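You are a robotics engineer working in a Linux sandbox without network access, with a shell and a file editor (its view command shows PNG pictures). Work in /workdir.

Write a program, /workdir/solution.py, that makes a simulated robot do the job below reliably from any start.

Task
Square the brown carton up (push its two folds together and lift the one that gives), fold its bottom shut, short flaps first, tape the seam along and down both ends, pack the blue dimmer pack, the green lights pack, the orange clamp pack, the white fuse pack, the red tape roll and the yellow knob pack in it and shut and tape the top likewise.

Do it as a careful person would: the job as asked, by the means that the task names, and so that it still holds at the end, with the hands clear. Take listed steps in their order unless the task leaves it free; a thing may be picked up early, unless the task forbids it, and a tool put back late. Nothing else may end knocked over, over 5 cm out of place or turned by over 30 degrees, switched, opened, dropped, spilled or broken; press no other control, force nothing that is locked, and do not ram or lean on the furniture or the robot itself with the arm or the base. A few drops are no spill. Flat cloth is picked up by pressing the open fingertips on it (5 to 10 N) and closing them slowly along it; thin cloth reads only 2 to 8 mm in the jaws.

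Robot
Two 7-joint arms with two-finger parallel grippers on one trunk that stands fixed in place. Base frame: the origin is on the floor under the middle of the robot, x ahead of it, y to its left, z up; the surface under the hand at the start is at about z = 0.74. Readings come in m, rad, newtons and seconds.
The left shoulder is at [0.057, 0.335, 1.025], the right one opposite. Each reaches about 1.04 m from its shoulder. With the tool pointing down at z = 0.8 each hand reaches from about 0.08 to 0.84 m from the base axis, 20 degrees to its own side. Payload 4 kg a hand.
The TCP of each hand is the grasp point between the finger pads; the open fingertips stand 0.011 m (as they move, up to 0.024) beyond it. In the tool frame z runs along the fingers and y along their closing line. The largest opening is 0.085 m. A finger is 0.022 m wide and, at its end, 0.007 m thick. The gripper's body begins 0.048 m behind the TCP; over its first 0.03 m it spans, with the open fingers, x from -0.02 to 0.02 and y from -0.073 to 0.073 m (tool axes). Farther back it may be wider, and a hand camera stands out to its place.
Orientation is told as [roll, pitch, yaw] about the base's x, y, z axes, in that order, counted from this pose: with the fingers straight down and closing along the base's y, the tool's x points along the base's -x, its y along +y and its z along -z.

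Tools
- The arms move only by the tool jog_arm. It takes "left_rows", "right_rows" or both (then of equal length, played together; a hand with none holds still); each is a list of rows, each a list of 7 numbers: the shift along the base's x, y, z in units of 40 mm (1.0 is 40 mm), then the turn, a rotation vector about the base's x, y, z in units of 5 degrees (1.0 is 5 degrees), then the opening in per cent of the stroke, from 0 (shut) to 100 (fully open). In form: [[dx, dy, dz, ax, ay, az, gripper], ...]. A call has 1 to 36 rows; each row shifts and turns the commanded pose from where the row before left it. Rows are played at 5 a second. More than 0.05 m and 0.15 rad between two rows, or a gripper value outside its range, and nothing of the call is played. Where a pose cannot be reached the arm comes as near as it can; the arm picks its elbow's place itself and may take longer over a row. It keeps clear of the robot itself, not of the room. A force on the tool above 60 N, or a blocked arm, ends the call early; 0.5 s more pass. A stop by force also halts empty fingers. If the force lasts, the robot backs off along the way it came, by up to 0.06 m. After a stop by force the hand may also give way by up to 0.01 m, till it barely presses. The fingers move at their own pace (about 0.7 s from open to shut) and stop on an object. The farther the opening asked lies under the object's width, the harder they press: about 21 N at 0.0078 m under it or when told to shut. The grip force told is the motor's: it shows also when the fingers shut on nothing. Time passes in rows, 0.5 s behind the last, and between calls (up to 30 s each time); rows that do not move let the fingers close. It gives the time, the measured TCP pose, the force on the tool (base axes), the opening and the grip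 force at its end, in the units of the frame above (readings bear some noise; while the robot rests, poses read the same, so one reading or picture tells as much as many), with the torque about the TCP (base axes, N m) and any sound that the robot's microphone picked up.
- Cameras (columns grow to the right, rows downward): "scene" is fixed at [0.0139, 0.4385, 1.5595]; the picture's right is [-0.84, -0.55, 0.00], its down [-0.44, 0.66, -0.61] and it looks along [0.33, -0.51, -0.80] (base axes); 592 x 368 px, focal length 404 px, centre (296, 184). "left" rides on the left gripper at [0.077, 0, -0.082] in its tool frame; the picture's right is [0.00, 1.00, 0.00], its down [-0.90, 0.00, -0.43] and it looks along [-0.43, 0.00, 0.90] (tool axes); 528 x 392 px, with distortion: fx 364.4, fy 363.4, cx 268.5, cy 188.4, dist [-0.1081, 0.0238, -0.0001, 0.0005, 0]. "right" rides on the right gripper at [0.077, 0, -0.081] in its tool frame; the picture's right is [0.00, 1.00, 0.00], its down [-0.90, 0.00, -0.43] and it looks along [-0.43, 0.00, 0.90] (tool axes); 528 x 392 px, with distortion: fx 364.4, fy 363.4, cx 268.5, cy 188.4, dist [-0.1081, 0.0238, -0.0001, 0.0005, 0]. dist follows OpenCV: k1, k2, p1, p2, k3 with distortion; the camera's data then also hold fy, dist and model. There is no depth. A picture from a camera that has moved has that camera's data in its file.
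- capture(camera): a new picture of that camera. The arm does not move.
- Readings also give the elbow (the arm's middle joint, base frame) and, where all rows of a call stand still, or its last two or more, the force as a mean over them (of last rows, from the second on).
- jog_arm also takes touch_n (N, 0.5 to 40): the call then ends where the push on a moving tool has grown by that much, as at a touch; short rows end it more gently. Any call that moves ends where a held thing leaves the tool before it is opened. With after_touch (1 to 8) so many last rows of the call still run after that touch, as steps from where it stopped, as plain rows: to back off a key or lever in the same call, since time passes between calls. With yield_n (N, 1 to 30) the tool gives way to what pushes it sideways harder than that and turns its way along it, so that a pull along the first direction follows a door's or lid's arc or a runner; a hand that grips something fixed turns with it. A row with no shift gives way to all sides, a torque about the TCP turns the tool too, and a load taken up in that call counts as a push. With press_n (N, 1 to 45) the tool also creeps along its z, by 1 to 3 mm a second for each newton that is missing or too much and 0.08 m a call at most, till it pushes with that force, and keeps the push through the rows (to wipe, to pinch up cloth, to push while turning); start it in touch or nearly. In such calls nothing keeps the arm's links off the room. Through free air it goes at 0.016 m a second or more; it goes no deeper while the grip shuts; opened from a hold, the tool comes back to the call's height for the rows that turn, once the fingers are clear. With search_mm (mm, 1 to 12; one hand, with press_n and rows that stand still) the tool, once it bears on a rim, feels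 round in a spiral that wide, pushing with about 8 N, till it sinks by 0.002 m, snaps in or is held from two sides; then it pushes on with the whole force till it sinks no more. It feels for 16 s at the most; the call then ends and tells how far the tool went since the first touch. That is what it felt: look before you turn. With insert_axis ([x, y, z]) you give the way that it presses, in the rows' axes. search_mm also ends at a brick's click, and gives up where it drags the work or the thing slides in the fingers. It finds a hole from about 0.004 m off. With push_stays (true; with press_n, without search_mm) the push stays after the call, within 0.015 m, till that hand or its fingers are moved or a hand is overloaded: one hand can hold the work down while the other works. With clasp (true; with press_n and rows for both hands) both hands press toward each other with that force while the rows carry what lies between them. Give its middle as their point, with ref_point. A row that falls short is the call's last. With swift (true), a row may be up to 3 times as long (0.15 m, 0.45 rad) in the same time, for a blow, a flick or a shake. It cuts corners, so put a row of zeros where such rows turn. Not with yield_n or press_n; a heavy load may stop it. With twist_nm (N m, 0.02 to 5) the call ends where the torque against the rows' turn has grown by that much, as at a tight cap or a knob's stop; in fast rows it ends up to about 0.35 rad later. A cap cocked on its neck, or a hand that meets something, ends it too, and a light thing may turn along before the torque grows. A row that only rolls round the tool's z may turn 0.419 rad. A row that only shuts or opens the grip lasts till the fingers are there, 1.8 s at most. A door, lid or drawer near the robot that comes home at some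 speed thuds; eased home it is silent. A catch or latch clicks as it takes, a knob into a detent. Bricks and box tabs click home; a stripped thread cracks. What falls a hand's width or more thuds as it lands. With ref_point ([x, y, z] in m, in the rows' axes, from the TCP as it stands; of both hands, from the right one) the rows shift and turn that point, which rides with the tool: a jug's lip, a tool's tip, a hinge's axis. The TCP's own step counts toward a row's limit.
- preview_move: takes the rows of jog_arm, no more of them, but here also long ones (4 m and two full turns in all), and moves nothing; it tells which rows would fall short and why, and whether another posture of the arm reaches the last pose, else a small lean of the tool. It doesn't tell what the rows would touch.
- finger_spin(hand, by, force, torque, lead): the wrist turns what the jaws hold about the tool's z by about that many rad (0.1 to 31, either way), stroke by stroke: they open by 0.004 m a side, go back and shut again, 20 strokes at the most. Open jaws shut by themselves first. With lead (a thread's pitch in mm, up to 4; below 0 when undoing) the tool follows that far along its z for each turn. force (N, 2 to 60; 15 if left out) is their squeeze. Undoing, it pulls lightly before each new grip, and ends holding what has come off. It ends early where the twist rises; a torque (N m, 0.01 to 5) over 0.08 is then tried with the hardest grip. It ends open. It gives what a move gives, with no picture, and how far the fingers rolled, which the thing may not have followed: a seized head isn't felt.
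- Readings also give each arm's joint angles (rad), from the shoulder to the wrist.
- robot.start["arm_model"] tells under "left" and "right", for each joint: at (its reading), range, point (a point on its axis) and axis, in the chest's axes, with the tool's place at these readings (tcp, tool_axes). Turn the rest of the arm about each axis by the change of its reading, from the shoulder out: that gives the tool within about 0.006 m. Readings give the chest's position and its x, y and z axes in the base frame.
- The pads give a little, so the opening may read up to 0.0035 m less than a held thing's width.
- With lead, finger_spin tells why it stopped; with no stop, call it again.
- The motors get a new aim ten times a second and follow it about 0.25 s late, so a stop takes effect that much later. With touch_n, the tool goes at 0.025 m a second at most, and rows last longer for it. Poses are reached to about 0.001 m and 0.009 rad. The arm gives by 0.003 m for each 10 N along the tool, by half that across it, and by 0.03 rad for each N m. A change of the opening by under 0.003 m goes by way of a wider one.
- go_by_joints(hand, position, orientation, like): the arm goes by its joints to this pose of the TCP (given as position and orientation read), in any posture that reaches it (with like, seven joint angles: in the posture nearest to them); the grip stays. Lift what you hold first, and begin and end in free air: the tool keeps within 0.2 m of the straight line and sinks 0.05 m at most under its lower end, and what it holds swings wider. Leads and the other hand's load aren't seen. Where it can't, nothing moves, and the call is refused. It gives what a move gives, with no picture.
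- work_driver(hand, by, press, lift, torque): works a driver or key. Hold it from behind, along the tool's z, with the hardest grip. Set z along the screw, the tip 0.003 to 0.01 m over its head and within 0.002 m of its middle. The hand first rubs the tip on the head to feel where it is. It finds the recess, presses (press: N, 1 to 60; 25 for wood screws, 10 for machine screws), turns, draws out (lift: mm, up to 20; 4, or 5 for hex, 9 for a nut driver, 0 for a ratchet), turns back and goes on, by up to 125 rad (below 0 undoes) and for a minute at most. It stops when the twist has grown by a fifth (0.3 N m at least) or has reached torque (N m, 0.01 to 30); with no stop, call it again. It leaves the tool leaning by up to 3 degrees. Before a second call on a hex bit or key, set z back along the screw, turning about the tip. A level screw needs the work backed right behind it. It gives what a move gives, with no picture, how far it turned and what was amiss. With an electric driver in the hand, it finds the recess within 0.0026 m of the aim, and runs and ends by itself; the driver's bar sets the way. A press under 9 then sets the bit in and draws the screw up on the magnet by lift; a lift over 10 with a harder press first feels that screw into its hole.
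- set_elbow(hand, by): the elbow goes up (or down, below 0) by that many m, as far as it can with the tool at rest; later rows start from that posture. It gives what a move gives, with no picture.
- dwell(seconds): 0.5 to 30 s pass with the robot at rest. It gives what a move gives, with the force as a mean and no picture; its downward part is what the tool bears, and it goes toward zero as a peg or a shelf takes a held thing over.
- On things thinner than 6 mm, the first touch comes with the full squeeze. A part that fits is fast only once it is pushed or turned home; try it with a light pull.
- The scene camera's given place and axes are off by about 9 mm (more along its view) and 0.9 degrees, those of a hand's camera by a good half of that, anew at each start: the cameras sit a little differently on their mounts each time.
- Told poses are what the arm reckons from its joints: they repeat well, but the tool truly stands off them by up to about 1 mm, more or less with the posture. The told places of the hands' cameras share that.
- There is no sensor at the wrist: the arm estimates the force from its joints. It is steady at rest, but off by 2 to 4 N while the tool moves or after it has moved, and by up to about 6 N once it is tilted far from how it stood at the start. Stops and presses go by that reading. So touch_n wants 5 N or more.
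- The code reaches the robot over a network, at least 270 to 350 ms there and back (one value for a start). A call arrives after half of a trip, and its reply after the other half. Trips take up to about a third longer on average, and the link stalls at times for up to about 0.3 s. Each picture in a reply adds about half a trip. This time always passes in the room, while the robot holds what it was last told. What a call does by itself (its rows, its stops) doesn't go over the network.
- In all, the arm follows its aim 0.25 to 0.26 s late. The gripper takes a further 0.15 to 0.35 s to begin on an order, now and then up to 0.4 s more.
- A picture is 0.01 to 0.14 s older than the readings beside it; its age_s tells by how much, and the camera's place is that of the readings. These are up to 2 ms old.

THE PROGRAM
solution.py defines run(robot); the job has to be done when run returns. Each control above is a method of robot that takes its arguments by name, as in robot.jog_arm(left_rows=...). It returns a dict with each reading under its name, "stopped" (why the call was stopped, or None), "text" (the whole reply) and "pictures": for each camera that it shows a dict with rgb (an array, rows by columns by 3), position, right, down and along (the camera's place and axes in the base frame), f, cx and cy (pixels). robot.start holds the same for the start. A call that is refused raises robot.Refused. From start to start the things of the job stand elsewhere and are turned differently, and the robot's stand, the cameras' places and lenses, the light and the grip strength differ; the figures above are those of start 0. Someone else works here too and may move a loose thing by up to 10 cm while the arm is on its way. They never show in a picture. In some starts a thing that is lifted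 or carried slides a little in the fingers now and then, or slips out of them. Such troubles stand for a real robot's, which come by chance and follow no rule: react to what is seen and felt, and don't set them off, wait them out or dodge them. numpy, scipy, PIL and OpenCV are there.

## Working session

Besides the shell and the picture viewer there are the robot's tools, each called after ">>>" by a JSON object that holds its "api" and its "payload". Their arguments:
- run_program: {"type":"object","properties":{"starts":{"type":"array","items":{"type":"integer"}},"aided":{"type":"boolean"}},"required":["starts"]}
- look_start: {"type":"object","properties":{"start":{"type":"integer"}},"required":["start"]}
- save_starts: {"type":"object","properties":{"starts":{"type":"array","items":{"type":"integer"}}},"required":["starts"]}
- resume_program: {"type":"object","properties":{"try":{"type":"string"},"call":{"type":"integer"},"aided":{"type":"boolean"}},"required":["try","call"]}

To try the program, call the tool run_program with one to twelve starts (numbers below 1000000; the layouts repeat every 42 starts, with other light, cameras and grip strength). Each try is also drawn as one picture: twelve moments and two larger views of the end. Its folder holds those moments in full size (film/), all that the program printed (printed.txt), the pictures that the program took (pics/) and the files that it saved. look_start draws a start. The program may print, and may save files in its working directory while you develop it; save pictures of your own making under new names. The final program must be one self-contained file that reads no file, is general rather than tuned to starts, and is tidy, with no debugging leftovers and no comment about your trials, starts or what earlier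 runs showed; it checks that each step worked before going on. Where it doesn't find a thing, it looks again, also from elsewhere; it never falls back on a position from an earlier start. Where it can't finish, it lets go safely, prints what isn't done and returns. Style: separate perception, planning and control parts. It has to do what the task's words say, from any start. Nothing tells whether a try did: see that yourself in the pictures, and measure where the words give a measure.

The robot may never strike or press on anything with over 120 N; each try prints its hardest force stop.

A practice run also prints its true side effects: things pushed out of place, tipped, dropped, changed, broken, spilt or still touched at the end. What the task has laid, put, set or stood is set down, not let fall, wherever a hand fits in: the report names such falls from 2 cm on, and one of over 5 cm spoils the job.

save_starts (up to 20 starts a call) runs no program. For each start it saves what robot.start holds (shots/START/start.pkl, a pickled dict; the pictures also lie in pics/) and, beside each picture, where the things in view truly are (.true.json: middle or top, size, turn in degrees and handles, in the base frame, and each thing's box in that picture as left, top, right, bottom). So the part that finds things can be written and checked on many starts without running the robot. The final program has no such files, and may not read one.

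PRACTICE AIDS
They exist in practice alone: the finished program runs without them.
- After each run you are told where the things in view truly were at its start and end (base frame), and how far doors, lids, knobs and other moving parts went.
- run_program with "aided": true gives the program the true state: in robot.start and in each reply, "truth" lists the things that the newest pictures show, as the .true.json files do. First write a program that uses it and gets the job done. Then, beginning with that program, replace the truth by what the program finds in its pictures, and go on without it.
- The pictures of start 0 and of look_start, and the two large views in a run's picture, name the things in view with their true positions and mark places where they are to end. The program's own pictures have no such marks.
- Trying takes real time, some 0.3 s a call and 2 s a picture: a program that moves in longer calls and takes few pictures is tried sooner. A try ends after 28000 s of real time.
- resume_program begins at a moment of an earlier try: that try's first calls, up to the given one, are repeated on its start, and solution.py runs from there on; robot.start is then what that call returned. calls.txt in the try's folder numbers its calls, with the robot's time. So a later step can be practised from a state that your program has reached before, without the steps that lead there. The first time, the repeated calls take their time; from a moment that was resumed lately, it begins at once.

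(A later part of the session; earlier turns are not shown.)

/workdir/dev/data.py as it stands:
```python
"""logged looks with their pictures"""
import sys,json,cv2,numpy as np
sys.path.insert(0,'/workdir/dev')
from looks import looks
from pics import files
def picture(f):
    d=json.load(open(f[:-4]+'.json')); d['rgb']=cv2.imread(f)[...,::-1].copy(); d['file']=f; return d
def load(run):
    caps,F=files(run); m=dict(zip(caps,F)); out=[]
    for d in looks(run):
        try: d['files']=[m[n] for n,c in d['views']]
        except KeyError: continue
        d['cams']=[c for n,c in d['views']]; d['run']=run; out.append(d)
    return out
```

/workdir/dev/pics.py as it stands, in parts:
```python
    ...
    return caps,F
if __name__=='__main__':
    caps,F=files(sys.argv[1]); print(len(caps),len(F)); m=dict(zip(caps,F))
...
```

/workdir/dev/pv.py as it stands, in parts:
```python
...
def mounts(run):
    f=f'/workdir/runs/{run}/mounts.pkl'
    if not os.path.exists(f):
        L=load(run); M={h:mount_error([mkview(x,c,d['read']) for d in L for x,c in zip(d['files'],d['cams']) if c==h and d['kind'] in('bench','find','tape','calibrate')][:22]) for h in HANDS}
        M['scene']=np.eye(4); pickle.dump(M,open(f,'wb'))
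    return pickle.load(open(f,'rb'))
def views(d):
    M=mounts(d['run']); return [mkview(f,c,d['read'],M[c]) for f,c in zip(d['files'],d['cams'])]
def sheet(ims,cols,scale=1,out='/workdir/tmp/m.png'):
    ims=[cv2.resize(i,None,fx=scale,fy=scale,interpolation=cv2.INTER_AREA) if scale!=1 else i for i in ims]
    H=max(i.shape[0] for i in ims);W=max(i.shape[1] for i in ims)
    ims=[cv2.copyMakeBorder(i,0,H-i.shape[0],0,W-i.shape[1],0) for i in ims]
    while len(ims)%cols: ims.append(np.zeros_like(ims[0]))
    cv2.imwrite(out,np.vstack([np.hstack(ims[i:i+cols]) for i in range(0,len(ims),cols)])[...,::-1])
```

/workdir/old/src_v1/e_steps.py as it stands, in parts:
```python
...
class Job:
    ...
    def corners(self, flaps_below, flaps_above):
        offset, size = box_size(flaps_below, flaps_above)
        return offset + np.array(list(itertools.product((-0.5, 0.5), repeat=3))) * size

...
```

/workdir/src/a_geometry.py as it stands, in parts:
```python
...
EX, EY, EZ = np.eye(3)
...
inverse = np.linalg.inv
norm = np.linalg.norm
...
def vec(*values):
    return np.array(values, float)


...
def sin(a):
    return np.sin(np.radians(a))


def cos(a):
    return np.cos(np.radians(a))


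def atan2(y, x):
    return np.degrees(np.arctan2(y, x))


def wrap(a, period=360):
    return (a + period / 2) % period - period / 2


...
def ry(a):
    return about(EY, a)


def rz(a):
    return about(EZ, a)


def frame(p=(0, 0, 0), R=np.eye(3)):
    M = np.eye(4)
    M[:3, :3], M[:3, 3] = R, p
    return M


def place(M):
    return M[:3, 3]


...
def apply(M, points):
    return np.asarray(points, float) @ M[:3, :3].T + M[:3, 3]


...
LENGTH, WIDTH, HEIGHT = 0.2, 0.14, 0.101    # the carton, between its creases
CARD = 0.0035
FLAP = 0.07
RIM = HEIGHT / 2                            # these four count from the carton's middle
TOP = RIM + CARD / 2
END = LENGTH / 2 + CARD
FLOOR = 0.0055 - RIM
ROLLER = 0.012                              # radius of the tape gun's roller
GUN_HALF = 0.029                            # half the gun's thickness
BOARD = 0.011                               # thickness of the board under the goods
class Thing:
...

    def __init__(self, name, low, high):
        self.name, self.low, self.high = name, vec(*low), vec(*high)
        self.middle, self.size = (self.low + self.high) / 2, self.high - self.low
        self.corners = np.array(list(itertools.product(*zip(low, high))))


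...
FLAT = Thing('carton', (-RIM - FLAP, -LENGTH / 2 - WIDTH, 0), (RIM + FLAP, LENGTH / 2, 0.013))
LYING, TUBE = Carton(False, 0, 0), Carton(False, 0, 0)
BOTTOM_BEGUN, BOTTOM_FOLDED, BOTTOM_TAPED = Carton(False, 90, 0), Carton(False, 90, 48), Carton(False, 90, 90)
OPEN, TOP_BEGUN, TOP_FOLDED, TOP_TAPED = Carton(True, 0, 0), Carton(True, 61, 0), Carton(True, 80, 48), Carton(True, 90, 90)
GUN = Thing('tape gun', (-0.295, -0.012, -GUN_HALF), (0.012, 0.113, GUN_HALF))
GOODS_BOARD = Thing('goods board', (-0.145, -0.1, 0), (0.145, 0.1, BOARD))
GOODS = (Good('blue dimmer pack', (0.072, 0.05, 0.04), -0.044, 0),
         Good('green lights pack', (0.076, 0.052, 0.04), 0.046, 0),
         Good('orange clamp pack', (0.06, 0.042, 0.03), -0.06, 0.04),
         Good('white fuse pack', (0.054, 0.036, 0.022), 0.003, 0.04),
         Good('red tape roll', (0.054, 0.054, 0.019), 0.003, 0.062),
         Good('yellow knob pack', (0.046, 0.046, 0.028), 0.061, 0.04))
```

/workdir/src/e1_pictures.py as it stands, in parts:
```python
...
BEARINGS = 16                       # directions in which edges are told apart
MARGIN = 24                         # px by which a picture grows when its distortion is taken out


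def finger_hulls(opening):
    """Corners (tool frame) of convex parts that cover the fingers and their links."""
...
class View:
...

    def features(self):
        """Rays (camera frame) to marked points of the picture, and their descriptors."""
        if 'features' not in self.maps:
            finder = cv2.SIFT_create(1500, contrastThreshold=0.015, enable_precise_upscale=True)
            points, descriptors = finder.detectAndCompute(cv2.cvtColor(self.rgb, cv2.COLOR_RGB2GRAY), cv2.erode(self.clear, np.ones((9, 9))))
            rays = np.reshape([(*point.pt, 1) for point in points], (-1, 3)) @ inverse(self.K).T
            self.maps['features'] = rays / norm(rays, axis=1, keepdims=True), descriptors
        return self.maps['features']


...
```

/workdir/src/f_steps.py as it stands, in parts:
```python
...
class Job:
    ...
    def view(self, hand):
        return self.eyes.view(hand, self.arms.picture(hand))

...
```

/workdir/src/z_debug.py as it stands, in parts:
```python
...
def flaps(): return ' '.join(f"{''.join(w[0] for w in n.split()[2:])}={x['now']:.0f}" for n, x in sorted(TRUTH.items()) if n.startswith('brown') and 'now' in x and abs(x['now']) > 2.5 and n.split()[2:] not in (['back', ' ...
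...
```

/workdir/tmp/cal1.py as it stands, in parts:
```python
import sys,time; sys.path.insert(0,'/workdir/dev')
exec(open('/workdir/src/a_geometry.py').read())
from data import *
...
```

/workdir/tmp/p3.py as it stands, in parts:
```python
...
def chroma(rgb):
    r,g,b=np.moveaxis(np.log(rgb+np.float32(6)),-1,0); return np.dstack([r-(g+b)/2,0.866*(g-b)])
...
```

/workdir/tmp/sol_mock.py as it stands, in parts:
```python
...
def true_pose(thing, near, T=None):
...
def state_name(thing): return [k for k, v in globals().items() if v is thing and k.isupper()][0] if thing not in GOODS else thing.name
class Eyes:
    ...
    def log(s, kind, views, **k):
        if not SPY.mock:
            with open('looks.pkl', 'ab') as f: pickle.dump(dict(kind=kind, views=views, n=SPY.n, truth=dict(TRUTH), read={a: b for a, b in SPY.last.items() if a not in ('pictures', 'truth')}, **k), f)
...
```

```bash
cd /workdir; python3 - <<'E'
p='src/e1_pictures.py'; s=open(p).read()
s=s.replace('''MARGIN = 24                         # px by which a picture grows when its distortion is taken out
''','''MARGIN = 24                         # px by which a picture grows when its distortion is taken out
WHITE = (0.2, 0.11)                 # chroma of white under the room's light
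HUES = {'red': (0, 11), 'orange': (27, 7), 'brown': (42, 9), 'yellow': (58, 7), 'green': (165, 22), 'blue': (208, 11)}   # middle, spread
''')
s=s.replace('''    def features(self):''','''    def chroma(self):
        """Hue and strength of each pixel's colour."""
        if 'chroma' not in self.maps:
            r, g, b = np.moveaxis(np.log(cv2.GaussianBlur(self.rgb, (0, 0), 0.8) + np.float32(6)), -1, 0)
            x, y = r - (g + b) / 2 - WHITE[0], 0.866 * (g - b) - WHITE[1]
            self.maps['chroma'] = atan2(y, x), np.hypot(x, y)
        return self.maps['chroma']

    def colour(self, name):
        """How much each pixel is of the colour named, from 0 to 1."""
        if name not in self.maps:
            hue, strength = self.chroma()
            if name == 'white':
                like = np.clip(2 - strength / 0.12, 0, 1) * np.clip(self.rgb.mean(2) / 40 - 1.5, 0, 1)
            else:
                like = np.exp(-(wrap(hue - HUES[name][0]) / HUES[name][1]) ** 2 / 2) * np.clip(strength / 0.12 - 1, 0, 1)
            self.maps[name] = np.float32(like * self.clear)
        return self.maps[name]

    def features(self):''')
open(p,'w').write(s)
E
cat > src/e2_models.py <<'E'


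# ---------------------------------------------------------------- perception: models
# A model is a thing's look in its own frame: solid blocks, which show edges and hide each other, and level rings.

Block = namedtuple('Block', 'pose half colour')
Ring = namedtuple('Ring', 'centre inner outer colour')
Marks = namedtuple('Marks', 'points directions weights paints')     # what one camera should see of a model
Fit = namedtuple('Fit', 'pose shape edges colour seen')             # shares of edges and colour found, and of edges in view

SLIT = 0.0025                       # each flap is narrower than its wall by twice this
BLOCK_EDGES = [(k, np.roll((0, a, b), k)) for k in range(3) for a in (-1, 1) for b in (-1, 1)]
SLACKS = np.array([0, 2, 4, 7, 11])


def block(low, high, colour=None, pose=np.eye(4)):
    low, high = vec(*low), vec(*high)
    return Block(pose @ frame((low + high) / 2), np.abs(high - low) / 2, colour)


def flat_model():
    """The upper layer's two panels with their flaps, and the edge of the lower layer."""
    fold, parts = LENGTH / 2 - WIDTH, []
    for (y0, y1), z, hinge in (((fold, LENGTH / 2), 0.0085, RIM - CARD), ((fold - LENGTH, fold), 0.011, RIM)):
        parts.append(block((-hinge, y0, z - CARD / 2), (hinge, y1, z + CARD / 2), 'brown'))
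        parts += [block((e * hinge, y0 + SLIT, z - CARD / 2), (e * (hinge + FLAP + CARD / 2), y1 - SLIT, z + CARD / 2), 'brown') for e in (1, -1)]
    return parts


def carton_model(shut, shear, front, left, back, right):
    """Walls and flaps. The flaps of the upper end are named by their side (+x, +y, -x, -y) and folded in by these angles."""
    parts, half = [], vec(LENGTH + CARD, WIDTH + CARD) / 2
    skew = np.array([(1, sin(shear)), (0, cos(shear))])
    for i, angle in enumerate((front, left, back, right)):
        short = i % 2 == 0
        wall = frame((*(skew @ (half * (cos(90 * i), sin(90 * i)))), 0), rz(90 * i - shear * short))
        width, hinge = (WIDTH / 2, RIM - CARD) if short else (LENGTH / 2, RIM)
        parts.append(block((-CARD / 2, -width, -hinge), (CARD / 2, width, hinge), 'brown', wall))
        parts += [block((-CARD / 2, SLIT - width, 0), (CARD / 2, width - SLIT, end * (FLAP + CARD / 2)), 'brown',
                        wall @ frame((0, 0, end * hinge), ry(-end * folded))) for end, folded in ((1, angle), (-1, 90 * shut))]
    return parts


def gun_model():
    """What shows from above of the gun on its side: roll, hub, handle and roller."""
    roll = vec(-0.105, 0.058, 0)
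    return [Ring(roll + EZ * 0.024, 0.04, 0.055, 'orange'), Ring(roll + EZ * 0.025, 0.015, 0.037, 'blue'), Ring(EZ * 0.026, 0, ROLLER, None),
            block((-0.295, 0.0225, -0.012), (-0.17, 0.0445, 0.012), 'blue')]


def good_model(good):
    colour = good.name.split()[0]
    if 'roll' in good.name:
        return [Ring(EZ * good.high[2], 0.015, good.high[0], colour)]
    return [block(good.low, good.high, colour)]


def model_of(thing, shape=()):
    if isinstance(thing, Carton):
        return carton_model(thing.shut, *shape)
    if isinstance(thing, Good):
        return good_model(thing)
    if thing is FLAT:
        return flat_model()
    return gun_model() if thing is GUN else [block(thing.low, thing.high, thing.colour)]


def usual_shape(thing):
    """Shear and flap angles of a carton that is as it should be."""
    return vec(0, *(thing.short, thing.long) * 2) if isinstance(thing, Carton) else vec()


def spread(half, spacing):
    n = max(1, round(2 * half / spacing))
    return half * ((2 * np.arange(n) + 1) / n - 1)


def block_marks(part, eye, spacing):
    """Edges of a block that face the eye, as rows (point, direction, weight), and points of the faces that do."""
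    eye = apply(inverse(part.pose), eye)
    facing = np.sign(eye) * (np.abs(eye) > part.half)
    edges, faces = [np.zeros((0, 7))], [np.zeros((0, 3))]
    for k, corner in BLOCK_EDGES:
        shown = (corner * facing > 0).sum()
        if shown and part.half[k] > 0.006:
            along = spread(part.half[k], spacing)[:, None] * np.eye(3)[k]
            rest = np.tile([*part.pose[:3, k], (1.0, 0.6)[shown - 1] * 2 * part.half[k] / len(along)], (len(along), 1))
            edges.append(np.hstack([apply(part.pose, corner * part.half + along), rest]))
    for k in np.flatnonzero(facing):
        if np.delete(part.half, k).min() > 0.006 and abs(eye[k]) - part.half[k] > 0.2 * norm(eye):
            grid = [[facing[k] * part.half[k]] if j == k else spread(part.half[j], 2 * spacing) for j in range(3)]
            faces.append(apply(part.pose, list(itertools.product(*grid))))
    return np.vstack(edges), np.vstack(faces)


def ring_marks(ring, eye, spacing):
    def circle(radius):
        a = spread(np.pi * radius, spacing) / radius
        out = np.column_stack([np.cos(a), np.sin(a), 0 * a])
        return np.column_stack([ring.centre + radius * out, np.cross(EZ, out), np.full(len(a), spacing)])

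    return np.vstack([circle(radius) for radius in (ring.inner, ring.outer) if radius]), circle((ring.inner + ring.outer) / 2)[:, :3]


def unhidden(points, eye, blocks):
    """Which points no block hides from the eye."""
    if not blocks:
        return np.ones(len(points), bool)
    into = inverse(np.array([part.pose for part in blocks]))
    half = np.array([part.half - 0.0005 for part in blocks])[:, None]
    start, end = (p @ into[:, :3, :3].transpose(0, 2, 1) + into[:, None, :3, 3] for p in (points, eye[None]))
    low, high = ((bound - start) / (end - start + 1e-12) for bound in (-half, half))
    enter, leave = np.minimum(low, high).max(2), np.maximum(low, high).min(2)
    return ~((enter < leave) & (leave > 0) & (enter < 1)).any(0)


def marks_of(model, pose, view, spacing):
    eye = apply(inverse(pose), place(view.pose))
    blocks = [part for part in model if isinstance(part, Block)]
    parts = [(block_marks if isinstance(part, Block) else ring_marks)(part, eye, spacing) for part in model]
    edges = np.vstack([edges for edges, _ in parts])
    edges = edges[unhidden(edges[:, :3], eye, blocks)]
    sight = edges[:, :3] - eye
    weights = edges[:, 6] * norm(np.cross(edges[:, 3:6], sight), axis=1) / norm(sight, axis=1)
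    paints = {colour: np.vstack([faces for part, (_, faces) in zip(model, parts) if part.colour == colour])
              for colour in {part.colour for part in model} - {None}}
    return Marks(edges[:, :3], edges[:, 3:6], weights, {c: p[unhidden(p, eye, blocks)] for c, p in paints.items()})


# ---------------------------------------------------------------- perception: fitting

def evidence(view, marks, poses, slack):
    """For each pose: length of the edges found, within `slack` m; length of those in view; share of the colour found."""
    cameras = np.float32(view.K @ (inverse(view.pose) @ poses)[:, :3])

    def project(points):
        u, v, depth = np.moveaxis(cameras[:, :, :3] @ np.float32(points.T) + cameras[:, :, 3:], 1, 0)
        depth = np.maximum(depth, 0.005)
        return u / depth, v / depth, depth

    u, v, depth = project(marks.points)
    du, dv, dd = np.moveaxis(cameras[:, :, :3] @ np.float32(marks.directions.T), 1, 0)
    bearing = np.rint(np.arctan2(dv - v * dd, du - u * dd) * (BEARINGS / np.pi)).astype(np.int32) % BEARINGS
    index = view.index(u, v)
    pixels = slack * view.K[0, 0] / np.median(depth[len(poses) // 2])
    found = view.edges(int(SLACKS[np.abs(SLACKS - pixels).argmin()])).ravel()[bearing * view.clear.size + index] @ marks.weights
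    painted = [view.colour(colour).ravel()[view.index(*project(points)[:2])] for colour, points in marks.paints.items()]
    painted = np.hstack([np.zeros((len(poses), 0)), *painted])
    return found, view.clear.ravel()[index] @ marks.weights, painted.sum(1) / max(painted.shape[1], 1)


class Fitter:
    """Finds the pose, and for a carton the shape, at which a thing's model agrees best with some views."""

    def __init__(self, thing, views):
        self.thing, self.views = thing, views
        self.spacing = np.clip(thing.size.max() / 25, 0.004, 0.012)
        self.colour_weight = 0.6 if isinstance(thing, Good) else 0.25

    def marks(self, pose, shape, spacing=None):
        model = model_of(self.thing, shape)
        return [marks_of(model, pose, view, spacing or self.spacing) for view in self.views]

    def measure(self, marks, poses, slack):
        """Edge length found and in view, colour found, and edge length in all."""
        chunks = np.array_split(poses, len(poses) // 2000 + 1)
        parts = np.array([np.hstack([evidence(view, m, chunk, slack) for chunk in chunks]) for view, m in zip(self.views, marks)])
        return *parts.sum(0), sum(m.weights.sum() for m in marks)

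    def scores(self, marks, poses, slack):
        found, _, colour, length = self.measure(marks, poses, slack)
        return found / length + self.colour_weight * colour / len(self.views)

    def around(self, pose, xs, ys, yaws):
        """Poses on the same level: shifted, and turned about the thing's middle."""
        x, y, yaw = (a.ravel() for a in np.meshgrid(xs, ys, yaws))
        poses, middle = np.tile(pose, (len(x), 1, 1)), apply(pose, self.thing.middle)
        turns = Rotation.from_rotvec(np.radians(yaw)[:, None] * EZ).as_matrix()
        poses[:, :3, :3] = turns @ pose[:3, :3]
        poses[:, :3, 3] = turns @ (place(pose) - middle) + middle + np.column_stack([x, y, 0 * x])
        return poses

    def turn_for(self, step):
        """The turn that moves the thing's ends by `step`."""
        return np.degrees(step / (0.45 * self.thing.size.max()))

    def settle(self, pose, shape, steps):
        """Climb to the best pose close by."""
        marks, grid = self.marks(pose, shape), np.arange(-2, 3)
        for step in steps:
            poses = self.around(pose, grid * step, grid * step, grid * self.turn_for(step))
            scores = self.scores(marks, poses, 0.5 * step)
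            pose = poses[scores.argmax()]
        return scores.max(), pose

    def candidates(self, near, shape, reach, turn, count=10):
        """The likeliest of the poses within `reach` (along x and y) and `turn` of a pose, each from a place of its own."""
        step = np.clip(self.thing.size.max() / 28, 0.005, 0.01)
        xs, ys, yaws = (np.linspace(-r, r, int(2 * r / s) // 2 * 2 + 3) for r, s in zip((*reach, turn), (step, step, self.turn_for(step))))
        marks = self.marks(near, shape, 2.2 * self.spacing)
        poses = self.around(near, xs, ys, yaws)
        scores, best = self.scores(marks, poses, 0.7 * step), []
        ends = poses[:, :2] @ np.column_stack([self.thing.corners[[0, -1]], (1, 1)]).T
        while len(best) < count and scores.max() > -1:
            best.append(scores.argmax())
            scores[np.abs(ends - ends[best[-1]]).max((1, 2)) < 2.2 * step] = -1
        return poses[best]

    def reshape(self, pose, shape, wide):
        """Try other values for the shear and for each flap's angle; what is usual is a little favoured."""
        shape, usual = shape.copy(), usual_shape(self.thing)
        for i in range(len(shape)):
            changes = np.arange(-36, 37, 4) if wide and i else np.arange(-3, 4) * (1.6 if wide else 1.2 if i else 0.5)
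            trials = [shape + change * np.eye(len(shape))[i] for change in changes]
            worths = []
            for trial in trials:
                found, seen, _, _ = self.measure(self.marks(pose, trial), pose[None], 0.002 if wide else 0)
                worths.append((found[0] - 0.12 * seen[0]) / len(self.views) - 0.012 * np.log1p(((trial[i] - usual[i]) / 6) ** 2))
            shape = trials[np.argmax(worths)]
        return shape

    def result(self, pose, shape):
        found, seen, colour, length = self.measure(self.marks(pose, shape), pose[None], 0)
        return Fit(pose, shape, found[0] / max(seen[0], 1e-3), colour[0] / len(self.views), seen[0] / length)

    def fit(self, near, shape, reach, turn):
        starts = [near, *self.candidates(near, shape, reach, turn)]
        settled = sorted((self.settle(pose, shape, (0.004, 0.002)) for pose in starts), key=lambda pair: -pair[0])
        pose = settled[0][1]
        for wide in (True, False, False) if len(shape) else ():
            shape = self.reshape(pose, shape, wide)
            _, pose = self.settle(pose, shape, (0.0012,))
        return self.result(self.settle(pose, shape, (0.001, 0.0004))[1], shape)
E
python3 - <<'E'
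p='/workdir/src/a_geometry.py'; s=open(p).read()
s=s.replace('''    def __init__(self, name, low, high):
        self.name, self.low, self.high = name, vec(*low), vec(*high)''','''    def __init__(self, name, low, high, colour=None):
        self.name, self.low, self.high, self.colour = name, vec(*low), vec(*high), colour''')
s=s.replace("(0.145, 0.1, BOARD))","(0.145, 0.1, BOARD), 'blue')")
open(p,'w').write(s)
E
cat >> dev/pv.py <<'E'
def draw(v,thing,pose,shape,colour=(0,255,0),im=None):
    im=v.rgb.copy() if im is None else im; m=marks_of(model_of(thing,shape),pose,v,0.004); u,w,_=v.pixels(apply(pose,m.points))
    for a,b in zip(u,w):
        if abs(a)<2000 and abs(b)<2000: cv2.circle(im,(int(a*16),int(b*16)),8,colour,-1,cv2.LINE_AA,4)
    return im
def label(im,t): cv2.putText(im,t,(4,18),0,0.6,(255,255,0),1,cv2.LINE_AA); return im
def thing_of(d):
    t=globals().get(d['thing']) or [g for g in GOODS if g.name==d['thing']][0]
    if t in (TUBE,OPEN):
        a=[x['now'] for n,x in d['truth'].items() if n.startswith(('brown carton left','brown carton right')) and n.endswith(('bottom' if t is TUBE else 'top')+' flap') and x['at']>=d['n']-12]
        if a and max(a)>45: t=BOTTOM_BEGUN if t is TUBE else TOP_BEGUN
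    return t
def error(thing,pose,T):
    per=90 if thing.name.startswith('yellow') else 360 if thing in (FLAT,GUN) else 180
    R=pose[:3,:3]@T[:3,:3].T
    return np.r_[(place(pose)-place(T))[:2]*1000, 0 if 'red' in thing.name else wrap(atan2(R[1,0],R[0,0]),per)]
E
cat > tmp/p4.py <<'E'
exec(open('/workdir/dev/pv.py').read())
kind=sys.argv[1]; ims=[]; rng=np.random.default_rng(1)
for run in sys.argv[2:]:
  for d in load(run):
    if d['kind']!=kind: continue
    th=thing_of(d); T=true_pose(th,d['near'],d['truth'])
    if T is None: continue
    V=views(d); t=time.time(); near=frame(place(d['near'])+(*rng.uniform(-.06,.06,2),0),rz(rng.uniform(-10,10))@d['near'][:3,:3])
    f=Fitter(th,V).fit(near,usual_shape(th),(0.11,0.11),24)
    print(d['n'],d['cams'][0][0],state_name(th)[:13].ljust(13),'err',error(th,f.pose,T).round(1),'e %.2f c %.2f s %.2f'%f[2:],f.shape.round(0),'%.1fs'%(time.time()-t))
    ims.append(label(draw(V[0],th,f.pose,f.shape),str(d['n'])))
sheet(ims[:20],5,0.62)
E
python3 tmp/p4.py find 049_start19
```

```text
9 l FLAT          err [-2.2 -0.   0.1] e 0.35 c 0.98 s 1.00 [] 0.7s
23 r LYING         err [-9.  -5.  -0.1] e 0.31 c 0.89 s 0.86 [ 0. -1.  0. -2.  0.] 1.3s
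38 r TUBE          err [-9.1  3.2 -0. ] e 0.17 c 0.92 s 1.00 [ 2.  0.  1. -4. -4.] 1.5s
48 l TUBE          err [-1.8 -1.5  0.4] e 0.23 c 0.69 s 0.88 [-4.  0.  1.  1.  1.] 1.5s
50 l TUBE          err [ 0.5 -3.2  0.3] e 0.24 c 0.87 s 0.95 [-1. -1. -1.  1.  4.] 1.4s
58 l TUBE          err [ 1.  -1.4 -0.2] e 0.22 c 0.81 s 0.94 [ 4.  1. -1.  0.  1.] 1.5s
69 l BOTTOM_BEGUN  err [-1.4 -0.  -0. ] e 0.41 c 0.92 s 1.00 [ 3. 87.  1. 89.  0.] 1.5s
80 l BOTTOM_FOLDED err [-0.6  0.9  0.2] e 0.52 c 0.89 s 0.96 [ 2. 86. 48. 90. 48.] 1.5s
82 r GUN           err [0.5 8.  0.7] e 0.46 c 0.65 s 1.00 [] 0.7s
92 l BOTTOM_FOLDED err [-0.1 -0.1  0.2] e 0.54 c 0.93 s 1.00 [ 3. 85. 48. 90. 48.] 1.5s
122 l BOTTOM_TAPED  err [0.  0.5 0.3] e 0.39 c 0.95 s 1.00 [ 3. 90. 92. 90. 87.] 1.5s
145 l OPEN          err [-0.9  0.4  0.4] e 0.25 c 0.92 s 1.00 [-2.  0.  1.  1.  0.] 1.6s
153 l OPEN          err [-2.3  1.6  0.3] e 0.21 c 0.95 s 1.00 [-3.  0.  3.  0.  0.] 1.6s
161 l OPEN          err [-1.6 -2.6  0. ] e 0.25 c 0.94 s 1.00 [-2. -1.  0.  1. 10.] 1.6s
231 l OPEN          err [-1.6 -0.7  0.7] e 0.26 c 0.76 s 1.00 [-0. -1.  1.  0.  0.] 1.6s
241 l TOP_BEGUN     err [ 1.3 -0.9  0.1] e 0.30 c 0.76 s 1.00 [-2. 61.  0. 60. -2.] 1.5s
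252 l TOP_FOLDED    err [-0.1 -0.3  0.2] e 0.45 c 0.87 s 1.00 [-3. 84. 47. 82. 50.] 1.5s
254 r GUN           err [0.6 7.1 0.5] e 0.47 c 0.64 s 1.00 [] 0.6s
264 l TOP_FOLDED    err [-0.4  0.5  0.1] e 0.43 c 0.87 s 1.00 [-3. 86. 48. 82. 49.] 1.5s
297 l TOP_TAPED     err [-0.3 -0.   0.4] e 0.36 c 0.97 s 1.00 [-2. 68. 92. 90. 94.] 1.5s
```

View /workdir/tmp/m.png

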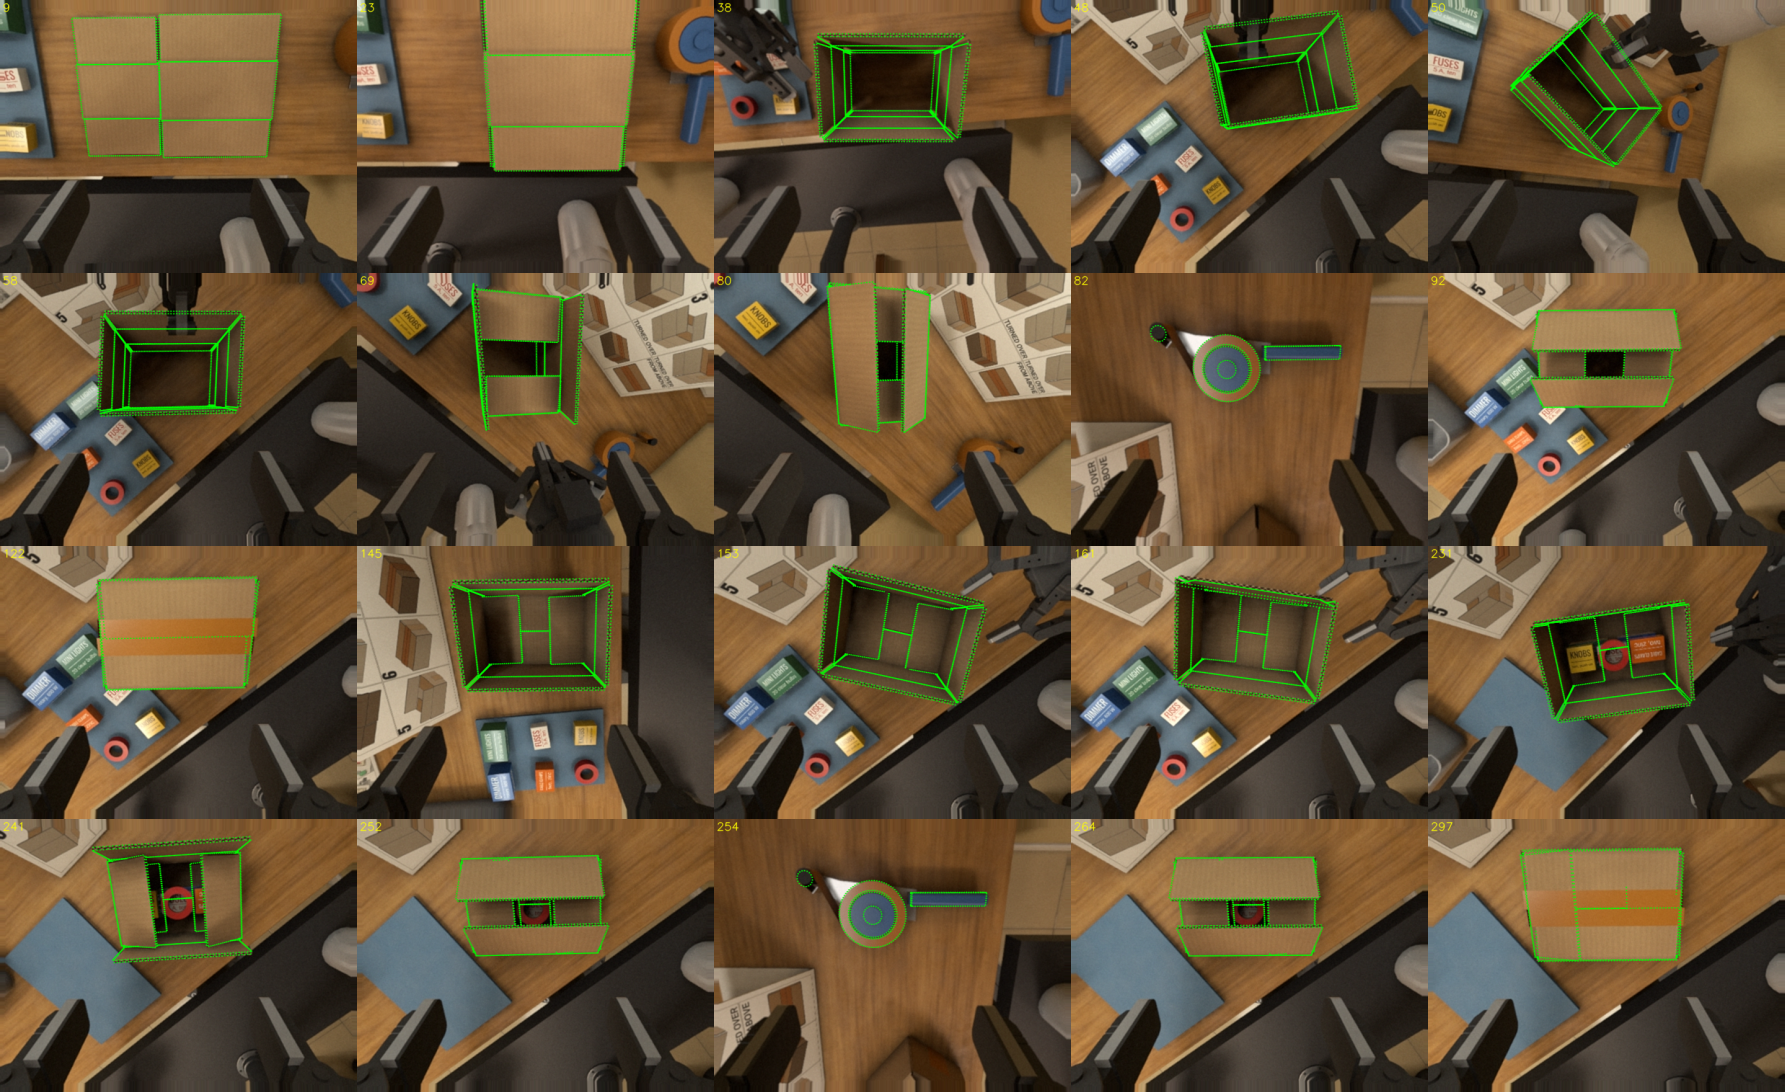

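```bash
cd /workdir; python3 tmp/p4.py is_at 049_start37
```

```text
14 r FLAT          err [ 1.2  2.2 -0.3] e 0.22 c 0.68 s 0.66 [] 0.8s
21 r FLAT          err [ 2.9 -0.1 -0.2] e 0.25 c 0.74 s 0.74 [] 1.6s
38 l LYING         err [71.6 -2.   0.4] e 0.19 c 0.72 s 0.79 [ 4. -2.  0. -1.  0.] 3.3s
49 l TUBE          err [ 0.9  0.7 -0.5] e 0.24 c 0.64 s 0.66 [ 0.  0.  0.  0. -5.] 1.6s
61 l TUBE          err [-1.  -0.  -0.4] e 0.35 c 0.44 s 0.50 [ 4.  0.  0. -1. -1.] 3.1s
68 l BOTTOM_BEGUN  err [ 0.3  1.2 -0. ] e 0.32 c 0.72 s 0.72 [ 2. 90.  0. 90.  1.] 3.3s
77 r GUN           err [1.7 2.1 1. ] e 0.44 c 0.50 s 0.75 [] 0.7s
128 l BOTTOM_TAPED  err [2.2 2.2 0.1] e 0.22 c 0.74 s 0.83 [-1. 90. 72. 90. 72.] 3.5s
138 r OPEN          err [-1.7 -0.2 -0.1] e 0.30 c 0.71 s 0.53 [ 0.  1.  0. -1.  0.] 1.7s
148 r blue dimmer p err [-1.3 -1.6  0.3] e 0.57 c 0.93 s 1.00 [] 0.8s
158 r green lights  err [ 1.4 -0.3 -0.4] e 0.62 c 0.94 s 1.00 [] 0.6s
168 r orange clamp  err [ 1.5  0.4 -0.4] e 0.58 c 0.51 s 1.00 [] 0.7s
178 r white fuse pa err [ 0.9 -1.5 -0.8] e 0.47 c 0.96 s 1.00 [] 0.7s
188 r red tape roll err [-0.7 -2.2  0. ] e 0.56 c 0.95 s 1.00 [] 0.7s
198 r yellow knob p err [ 0.6 -2.5 -0.8] e 0.56 c 0.96 s 1.00 [] 0.8s
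210 r OPEN          err [-0.9 -0.7  0.1] e 0.30 c 0.41 s 0.38 [-0. -4.  0. -1. -1.] 3.6s
219 l TOP_BEGUN     err [ 0.6  0.7 -0.2] e 0.28 c 0.63 s 0.78 [-2. 57. -4. 61. -2.] 1.8s
223 l TOP_BEGUN     err [0.2 0.5 0.1] e 0.27 c 0.60 s 0.77 [-1. 57. -4. 62. -1.] 1.9s
236 r GUN           err [2.1 3.2 1.3] e 0.44 c 0.52 s 0.75 [] 0.8s
```

View /workdir/tmp/m.png

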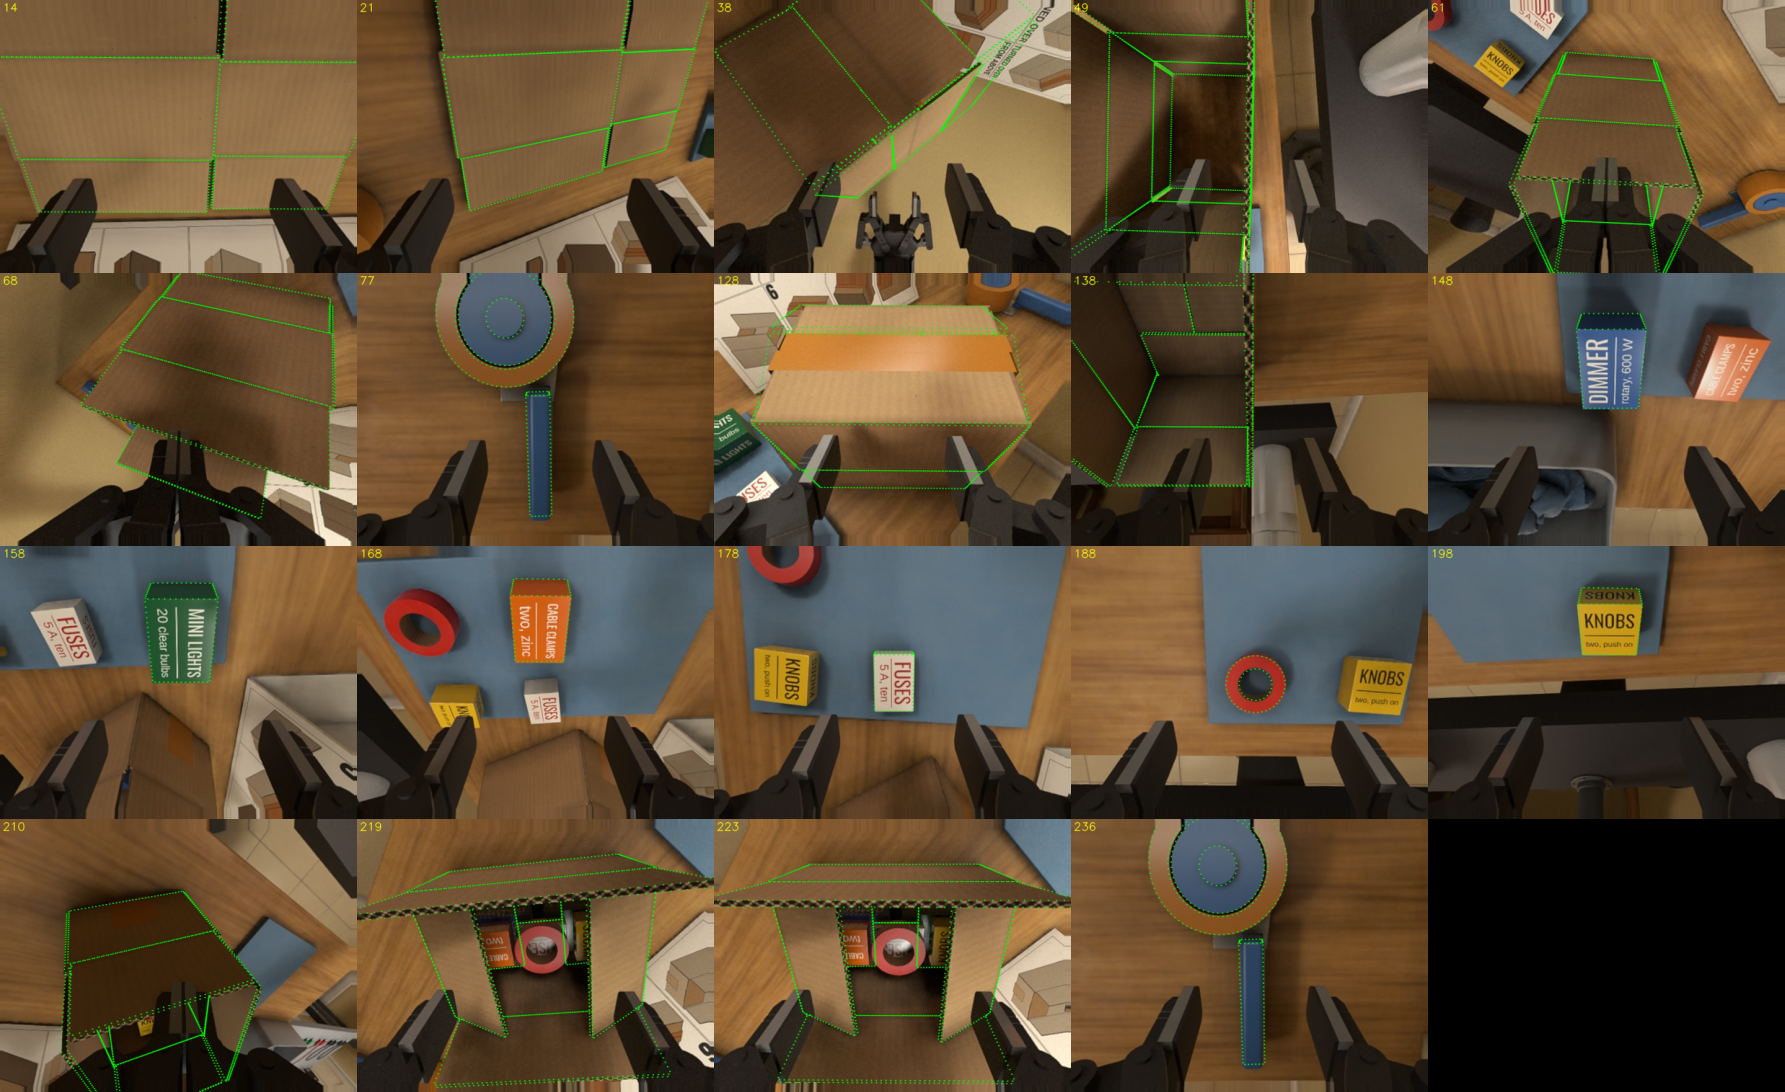

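```bash
cd /workdir; cat > tmp/p5.py <<'E'
exec(open('/workdir/dev/pv.py').read())
from multiprocessing import Pool
cv2.setNumThreads(1)
def job(d):
    th=thing_of(d); T=true_pose(th,d['near'],d['truth'])
    if T is None or not d['fresh']: return
    V=views(d); F=Fitter(th,V); rng=np.random.default_rng(d['n']); sh=usual_shape(th)
    near=frame(place(T)+(*rng.uniform(-.07,.07,2),0),rz(rng.uniform(-12,12))@T[:3,:3])
    s0,p0=F.settle(T,sh,(0.004,0.002)); r0=F.result(F.settle(p0,sh,(0.001,))[1],sh)
    C=[F.settle(p,sh,(0.004,0.002)) for p in F.candidates(near,sh,(0.11,0.11),24)]
    bad=[norm(error(th,p,p0)*(1,1,2))>14 for s,p in C]
    sw,pw=max([c for c,b in zip(C,bad) if b],key=lambda c:c[0]); rw=F.result(F.settle(pw,sh,(0.001,))[1],sh)
    return (d['kind'],state_name(th).split()[0],d['run'],d['n'],s0,s0-sw,r0.edges,rw.edges,r0.colour,r0.seen,bad.index(False) if False in bad else 99)
if __name__=='__main__':
    D=[d for run in sys.argv[1:] for d in load(run) if d['kind'] in('find','is_at')]
    for run in sys.argv[1:]: mounts(run)
    R=[r for r in Pool(2).map(job,D) if r]
    for key in sorted({r[:2] for r in R}):
        a=np.array([r[4:] for r in R if r[:2]==key]); w=min([r for r in R if r[:2]==key],key=lambda r:r[5])
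        print(key[0][:4],key[1].ljust(13),len(a),'margin %.2f/%.2f edges %.2f/%.2f wrong %.2f/%.2f colour %.2f seen %.2f rank %d'%(a[:,1].min(),np.median(a[:,1]),a[:,2].min(),np.median(a[:,2]),np.median(a[:,3]),a[:,3].max(),a[:,4].min(),a[:,5].min(),a[:,6].max()),w[2][:3]+w[2][9:],w[3])
E
export OMP_NUM_THREADS=1; time python3 tmp/p5.py 049_start19 049_start37 049_start26 048_start0 047_start12 047_start22
```

```text
multiprocessing.pool.RemoteTraceback: 
"""
Traceback (most recent call last):
  File "/workdir/tmp/p5.py", line 12, in job
    sw,pw=max([c for c,b in zip(C,bad) if b],key=lambda c:c[0]); rw=F.result(F.settle(pw,sh,(0.001,))[1],sh)
          ~~~^^^^^^^^^^^^^^^^^^^^^^^^^^^^^^^^^^^^^^^^^^^^^^^^^^
ValueError: max() iterable argument is empty
"""

The above exception was the direct cause of the following exception:

Traceback (most recent call last):
  File "/workdir/tmp/p5.py", line 17, in <module>
    R=[r for r in Pool(2).map(job,D) if r]
                  ~~~~~~~~~~~^^^^^^^
ValueError: max() iterable argument is empty

real	1m0.516s
user	1m49.196s
sys	0m3.496s
```

```bash
cd /workdir; python3 - <<'E'
p='src/e2_models.py'; s=open(p).read()
s=s.replace("Block = namedtuple('Block', 'pose half colour')","Block = namedtuple('Block', 'pose half colour ends')                # ends: how plain the edges of its -z and +z ends are")
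s=s.replace('''def block(low, high, colour=None, pose=np.eye(4)):
    low, high = vec(*low), vec(*high)
    return Block(pose @ frame((low + high) / 2), np.abs(high - low) / 2, colour)
''','''def block(low, high, colour=None, pose=np.eye(4), ends=(1, 1)):
    low, high = vec(*low), vec(*high)
    return Block(pose @ frame((low + high) / 2), np.abs(high - low) / 2, colour, ends)


def panel(pose, width, hinge, lower, upper):
    """A wall, which reaches along y and z from its pose, and its two flaps, folded toward -x by these angles."""
    creases = [0.15 + 0.45 * abs(sin(angle)) for angle in (lower, upper)]
    return [block((-CARD / 2, -width, -hinge), (CARD / 2, width, hinge), 'brown', pose, creases)] + [
        block((-CARD / 2, SLIT - width, 0), (CARD / 2, width - SLIT, end * (FLAP + CARD / 2)), 'brown',
              pose @ frame((0, 0, end * hinge), ry(-end * angle)), (crease, 1)[::end])
        for end, angle, crease in zip((-1, 1), (lower, upper), creases)]
''')
i=s.index('def flat_model'); j=s.index('def gun_model')
s=s[:i]+'''def flat_model():
    """The upper layer: a short wall and a long one, with their flaps."""
    return (panel(frame((0, (LENGTH - WIDTH) / 2, 0.0085), ry(-90)), WIDTH / 2, RIM - CARD, 0, 0)
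            + panel(frame((0, -WIDTH, 0.011), ry(-90)), LENGTH / 2, RIM, 0, 0))


def carton_model(shut, shear, *angles):
    """The upper flaps are folded in by the angles given, in the order of their sides: +x, +y, -x, -y."""
    parts, half = [], vec(LENGTH + CARD, WIDTH + CARD) / 2
    skew = np.array([(1, sin(shear)), (0, cos(shear))])
    for i, angle in enumerate(angles):
        short = i % 2 == 0
        pose = frame((*(skew @ (half * (cos(90 * i), sin(90 * i)))), 0), rz(90 * i - shear * short))
        parts += panel(pose, *((WIDTH / 2, RIM - CARD) if short else (LENGTH / 2, RIM)), 90 * shut, angle)
    return parts


'''+s[j:]
s=s.replace('''            rest = np.tile([*part.pose[:3, k], (1.0, 0.6)[shown - 1] * 2 * part.half[k] / len(along)], (len(along), 1))
''','''            plain = (1.0, 0.6)[shown - 1] * (part.ends[0], 1, part.ends[1])[corner[2] + 1]
            rest = np.tile([*part.pose[:3, k], plain * 2 * part.half[k] / len(along)], (len(along), 1))
''')
open(p,'w').write(s)
p='tmp/p5.py'; s=open(p).read()
s=s.replace("sw,pw=max([c for c,b in zip(C,bad) if b],key=lambda c:c[0])","sw,pw=max([c for c,b in zip(C,bad) if b] or [F.settle(near,sh,(0.004,))],key=lambda c:c[0])")
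open(p,'w').write(s)
E
export OMP_NUM_THREADS=1; time python3 tmp/p5.py 049_start19 049_start37 049_start26 048_start0 047_start12 047_start22
```

```text
find BOTTOM_BEGUN  3 margin 0.14/0.16 edges 0.32/0.36 wrong 0.21/0.22 colour 0.92 seen 1.00 rank 0 04919 69
find BOTTOM_FOLDED 11 margin -0.09/0.15 edges 0.10/0.42 wrong 0.29/0.35 colour 0.58 seen 0.41 rank 99 04722 88
find BOTTOM_TAPED  7 margin -0.12/-0.03 edges 0.11/0.18 wrong 0.24/0.33 colour 0.77 seen 0.92 rank 99 04722 126
find FLAT          9 margin 0.07/0.17 edges 0.38/0.44 wrong 0.25/0.29 colour 0.66 seen 0.77 rank 0 04937 9
find GUN           7 margin 0.13/0.15 edges 0.43/0.46 wrong 0.32/0.34 colour 0.57 seen 1.00 rank 0 04919 254
find LYING         5 margin 0.05/0.11 edges 0.34/0.46 wrong 0.28/0.37 colour 0.80 seen 0.80 rank 0 04937 29
find OPEN          8 margin 0.04/0.11 edges 0.18/0.26 wrong 0.14/0.19 colour 0.77 seen 0.88 rank 0 04926 159
find TOP_BEGUN     2 margin 0.06/0.06 edges 0.23/0.24 wrong 0.16/0.19 colour 0.62 seen 0.88 rank 0 04937 221
find TOP_FOLDED    4 margin 0.10/0.12 edges 0.30/0.30 wrong 0.22/0.22 colour 0.58 seen 0.87 rank 0 04919 252
find TOP_TAPED     2 margin -0.03/-0.02 edges 0.24/0.24 wrong 0.31/0.33 colour 0.96 seen 1.00 rank 1 04919 297
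find TUBE          13 margin -0.23/0.09 edges 0.17/0.25 wrong 0.12/0.17 colour 0.07 seen 0.39 rank 99 04722 52
is_a BOTTOM_BEGUN  3 margin 0.06/0.06 edges 0.20/0.24 wrong 0.15/0.16 colour 0.72 seen 0.63 rank 0 04919 75
is_a BOTTOM_TAPED  3 margin -0.01/0.02 edges 0.10/0.11 wrong 0.15/0.17 colour 0.74 seen 0.78 rank 0 04937 128
is_a FLAT          9 margin 0.01/0.06 edges 0.24/0.32 wrong 0.19/0.21 colour 0.65 seen 0.50 rank 0 04937 14
is_a GUN           7 margin 0.08/0.11 edges 0.39/0.40 wrong 0.31/0.34 colour 0.50 seen 0.75 rank 0 04919 256
is_a LYING         5 margin 0.02/0.04 edges 0.10/0.26 wrong 0.15/0.18 colour 0.59 seen 0.57 rank 0 04937 38
is_a OPEN          7 margin 0.06/0.07 edges 0.23/0.28 wrong 0.13/0.19 colour 0.41 seen 0.36 rank 0 04919 229
is_a TOP_BEGUN     4 margin 0.04/0.05 edges 0.14/0.16 wrong 0.11/0.12 colour 0.65 seen 0.70 rank 0 04937 219
is_a TUBE          11 margin -0.05/0.04 edges 0.06/0.23 wrong 0.12/0.24 colour 0.43 seen 0.45 rank 99 04722 59
is_a blue          3 margin 0.25/0.30 edges 0.51/0.60 wrong 0.23/0.26 colour 0.90 seen 1.00 rank 0 04937 148
is_a green         2 margin 0.15/0.54 edges 0.56/0.59 wrong 0.28/0.30 colour 0.64 seen 1.00 rank 0 04919 173
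is_a orange        2 margin 0.29/0.31 edges 0.56/0.58 wrong 0.17/0.22 colour 0.50 seen 1.00 rank 0 04919 183
is_a red           2 margin 0.88/0.91 edges 0.56/0.58 wrong 0.08/0.09 colour 0.95 seen 1.00 rank 0 04919 203
is_a white         2 margin 0.21/0.25 edges 0.51/0.54 wrong 0.37/0.37 colour 0.83 seen 1.00 rank 0 04937 178
is_a yellow        2 margin 0.33/0.34 edges 0.54/0.58 wrong 0.32/0.33 colour 0.85 seen 1.00 rank 0 04937 198
real	1m0.725s
user	1m55.036s
sys	0m3.598s
```

```bash
cd /workdir; python3 - <<'E'
p='src/e2_models.py'; s=open(p).read()
s=s.replace('''        return carton_model(thing.shut, *shape)
''','''        tape = block((-END, -TAPE / 2, TOP - 0.001), (END, TAPE / 2, TOP + 0.0015), 'orange', ends=(0, 0.5))
        return carton_model(thing.shut, *shape) + [tape] * (thing.long == 90)
''')
s=s.replace("        for i in range(len(shape)):\n","        for i in range(1 if self.thing.long == 90 else len(shape)):\n")
open(p,'w').write(s)
p='src/a_geometry.py'; s=open(p).read()
s=s.replace("ROLLER = 0.012 ","TAPE = 0.048                                # width of the tape\nROLLER = 0.012 ")
open(p,'w').write(s)
E
cat > tmp/p6.py <<'E'
exec(open('/workdir/dev/pv.py').read())
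ims=[]
for a in sys.argv[1:]:
    run,n=a.split(':'); run=run[:3]+'_start'+run[3:]; d=[d for d in load(run) if d['n']==int(n)][0]
    th=thing_of(d); T=true_pose(th,d['near'],d['truth']); V=views(d); F=Fitter(th,V); sh=usual_shape(th)
    s0,p0=F.settle(T,sh,(0.004,0.002)); C=[F.settle(p,sh,(0.004,0.002)) for p in F.candidates(T,sh,(0.11,0.11),24)]
    sw,pw=max([c for c in C if norm(error(th,c[1],p0)*(1,1,2))>14],key=lambda c:c[0])
    print(a,'%.2f %.2f'%(s0,sw),error(th,p0,T).round(),error(th,pw,T).round())
    ims+=[label(draw(v,th,p0,sh,im=draw(v,th,pw,sh,(255,0,0))),a) for v in V[:1]]
sheet(ims,4,0.7)
E
python3 tmp/p6.py 04722:52 04722:59 04722:88 04722:126 04937:128 04937:14 04937:38 04919:297
```

```text
04722:52 0.08 0.30 [-2. -8.  0.] [-81.  78.  -1.]
04722:59 0.16 0.21 [-4. -4. -2.] [21.  9. -1.]
04722:88 0.21 0.29 [6. 0. 1.] [-38.  67.   0.]
04722:126 0.26 0.40 [-4. -4. -2.] [11. 35. 11.]
04937:128 0.40 0.32 [2. 2. 0.] [-16. -16.   0.]
04937:14 0.33 0.33 [2. 2. 0.] [28. -0. -0.]
04937:38 0.31 0.29 [-2. -2.  0.] [ -2.  -2. -10.]
04919:297 0.62 0.45 [0. 0. 1.] [-22. -29.   0.]
```

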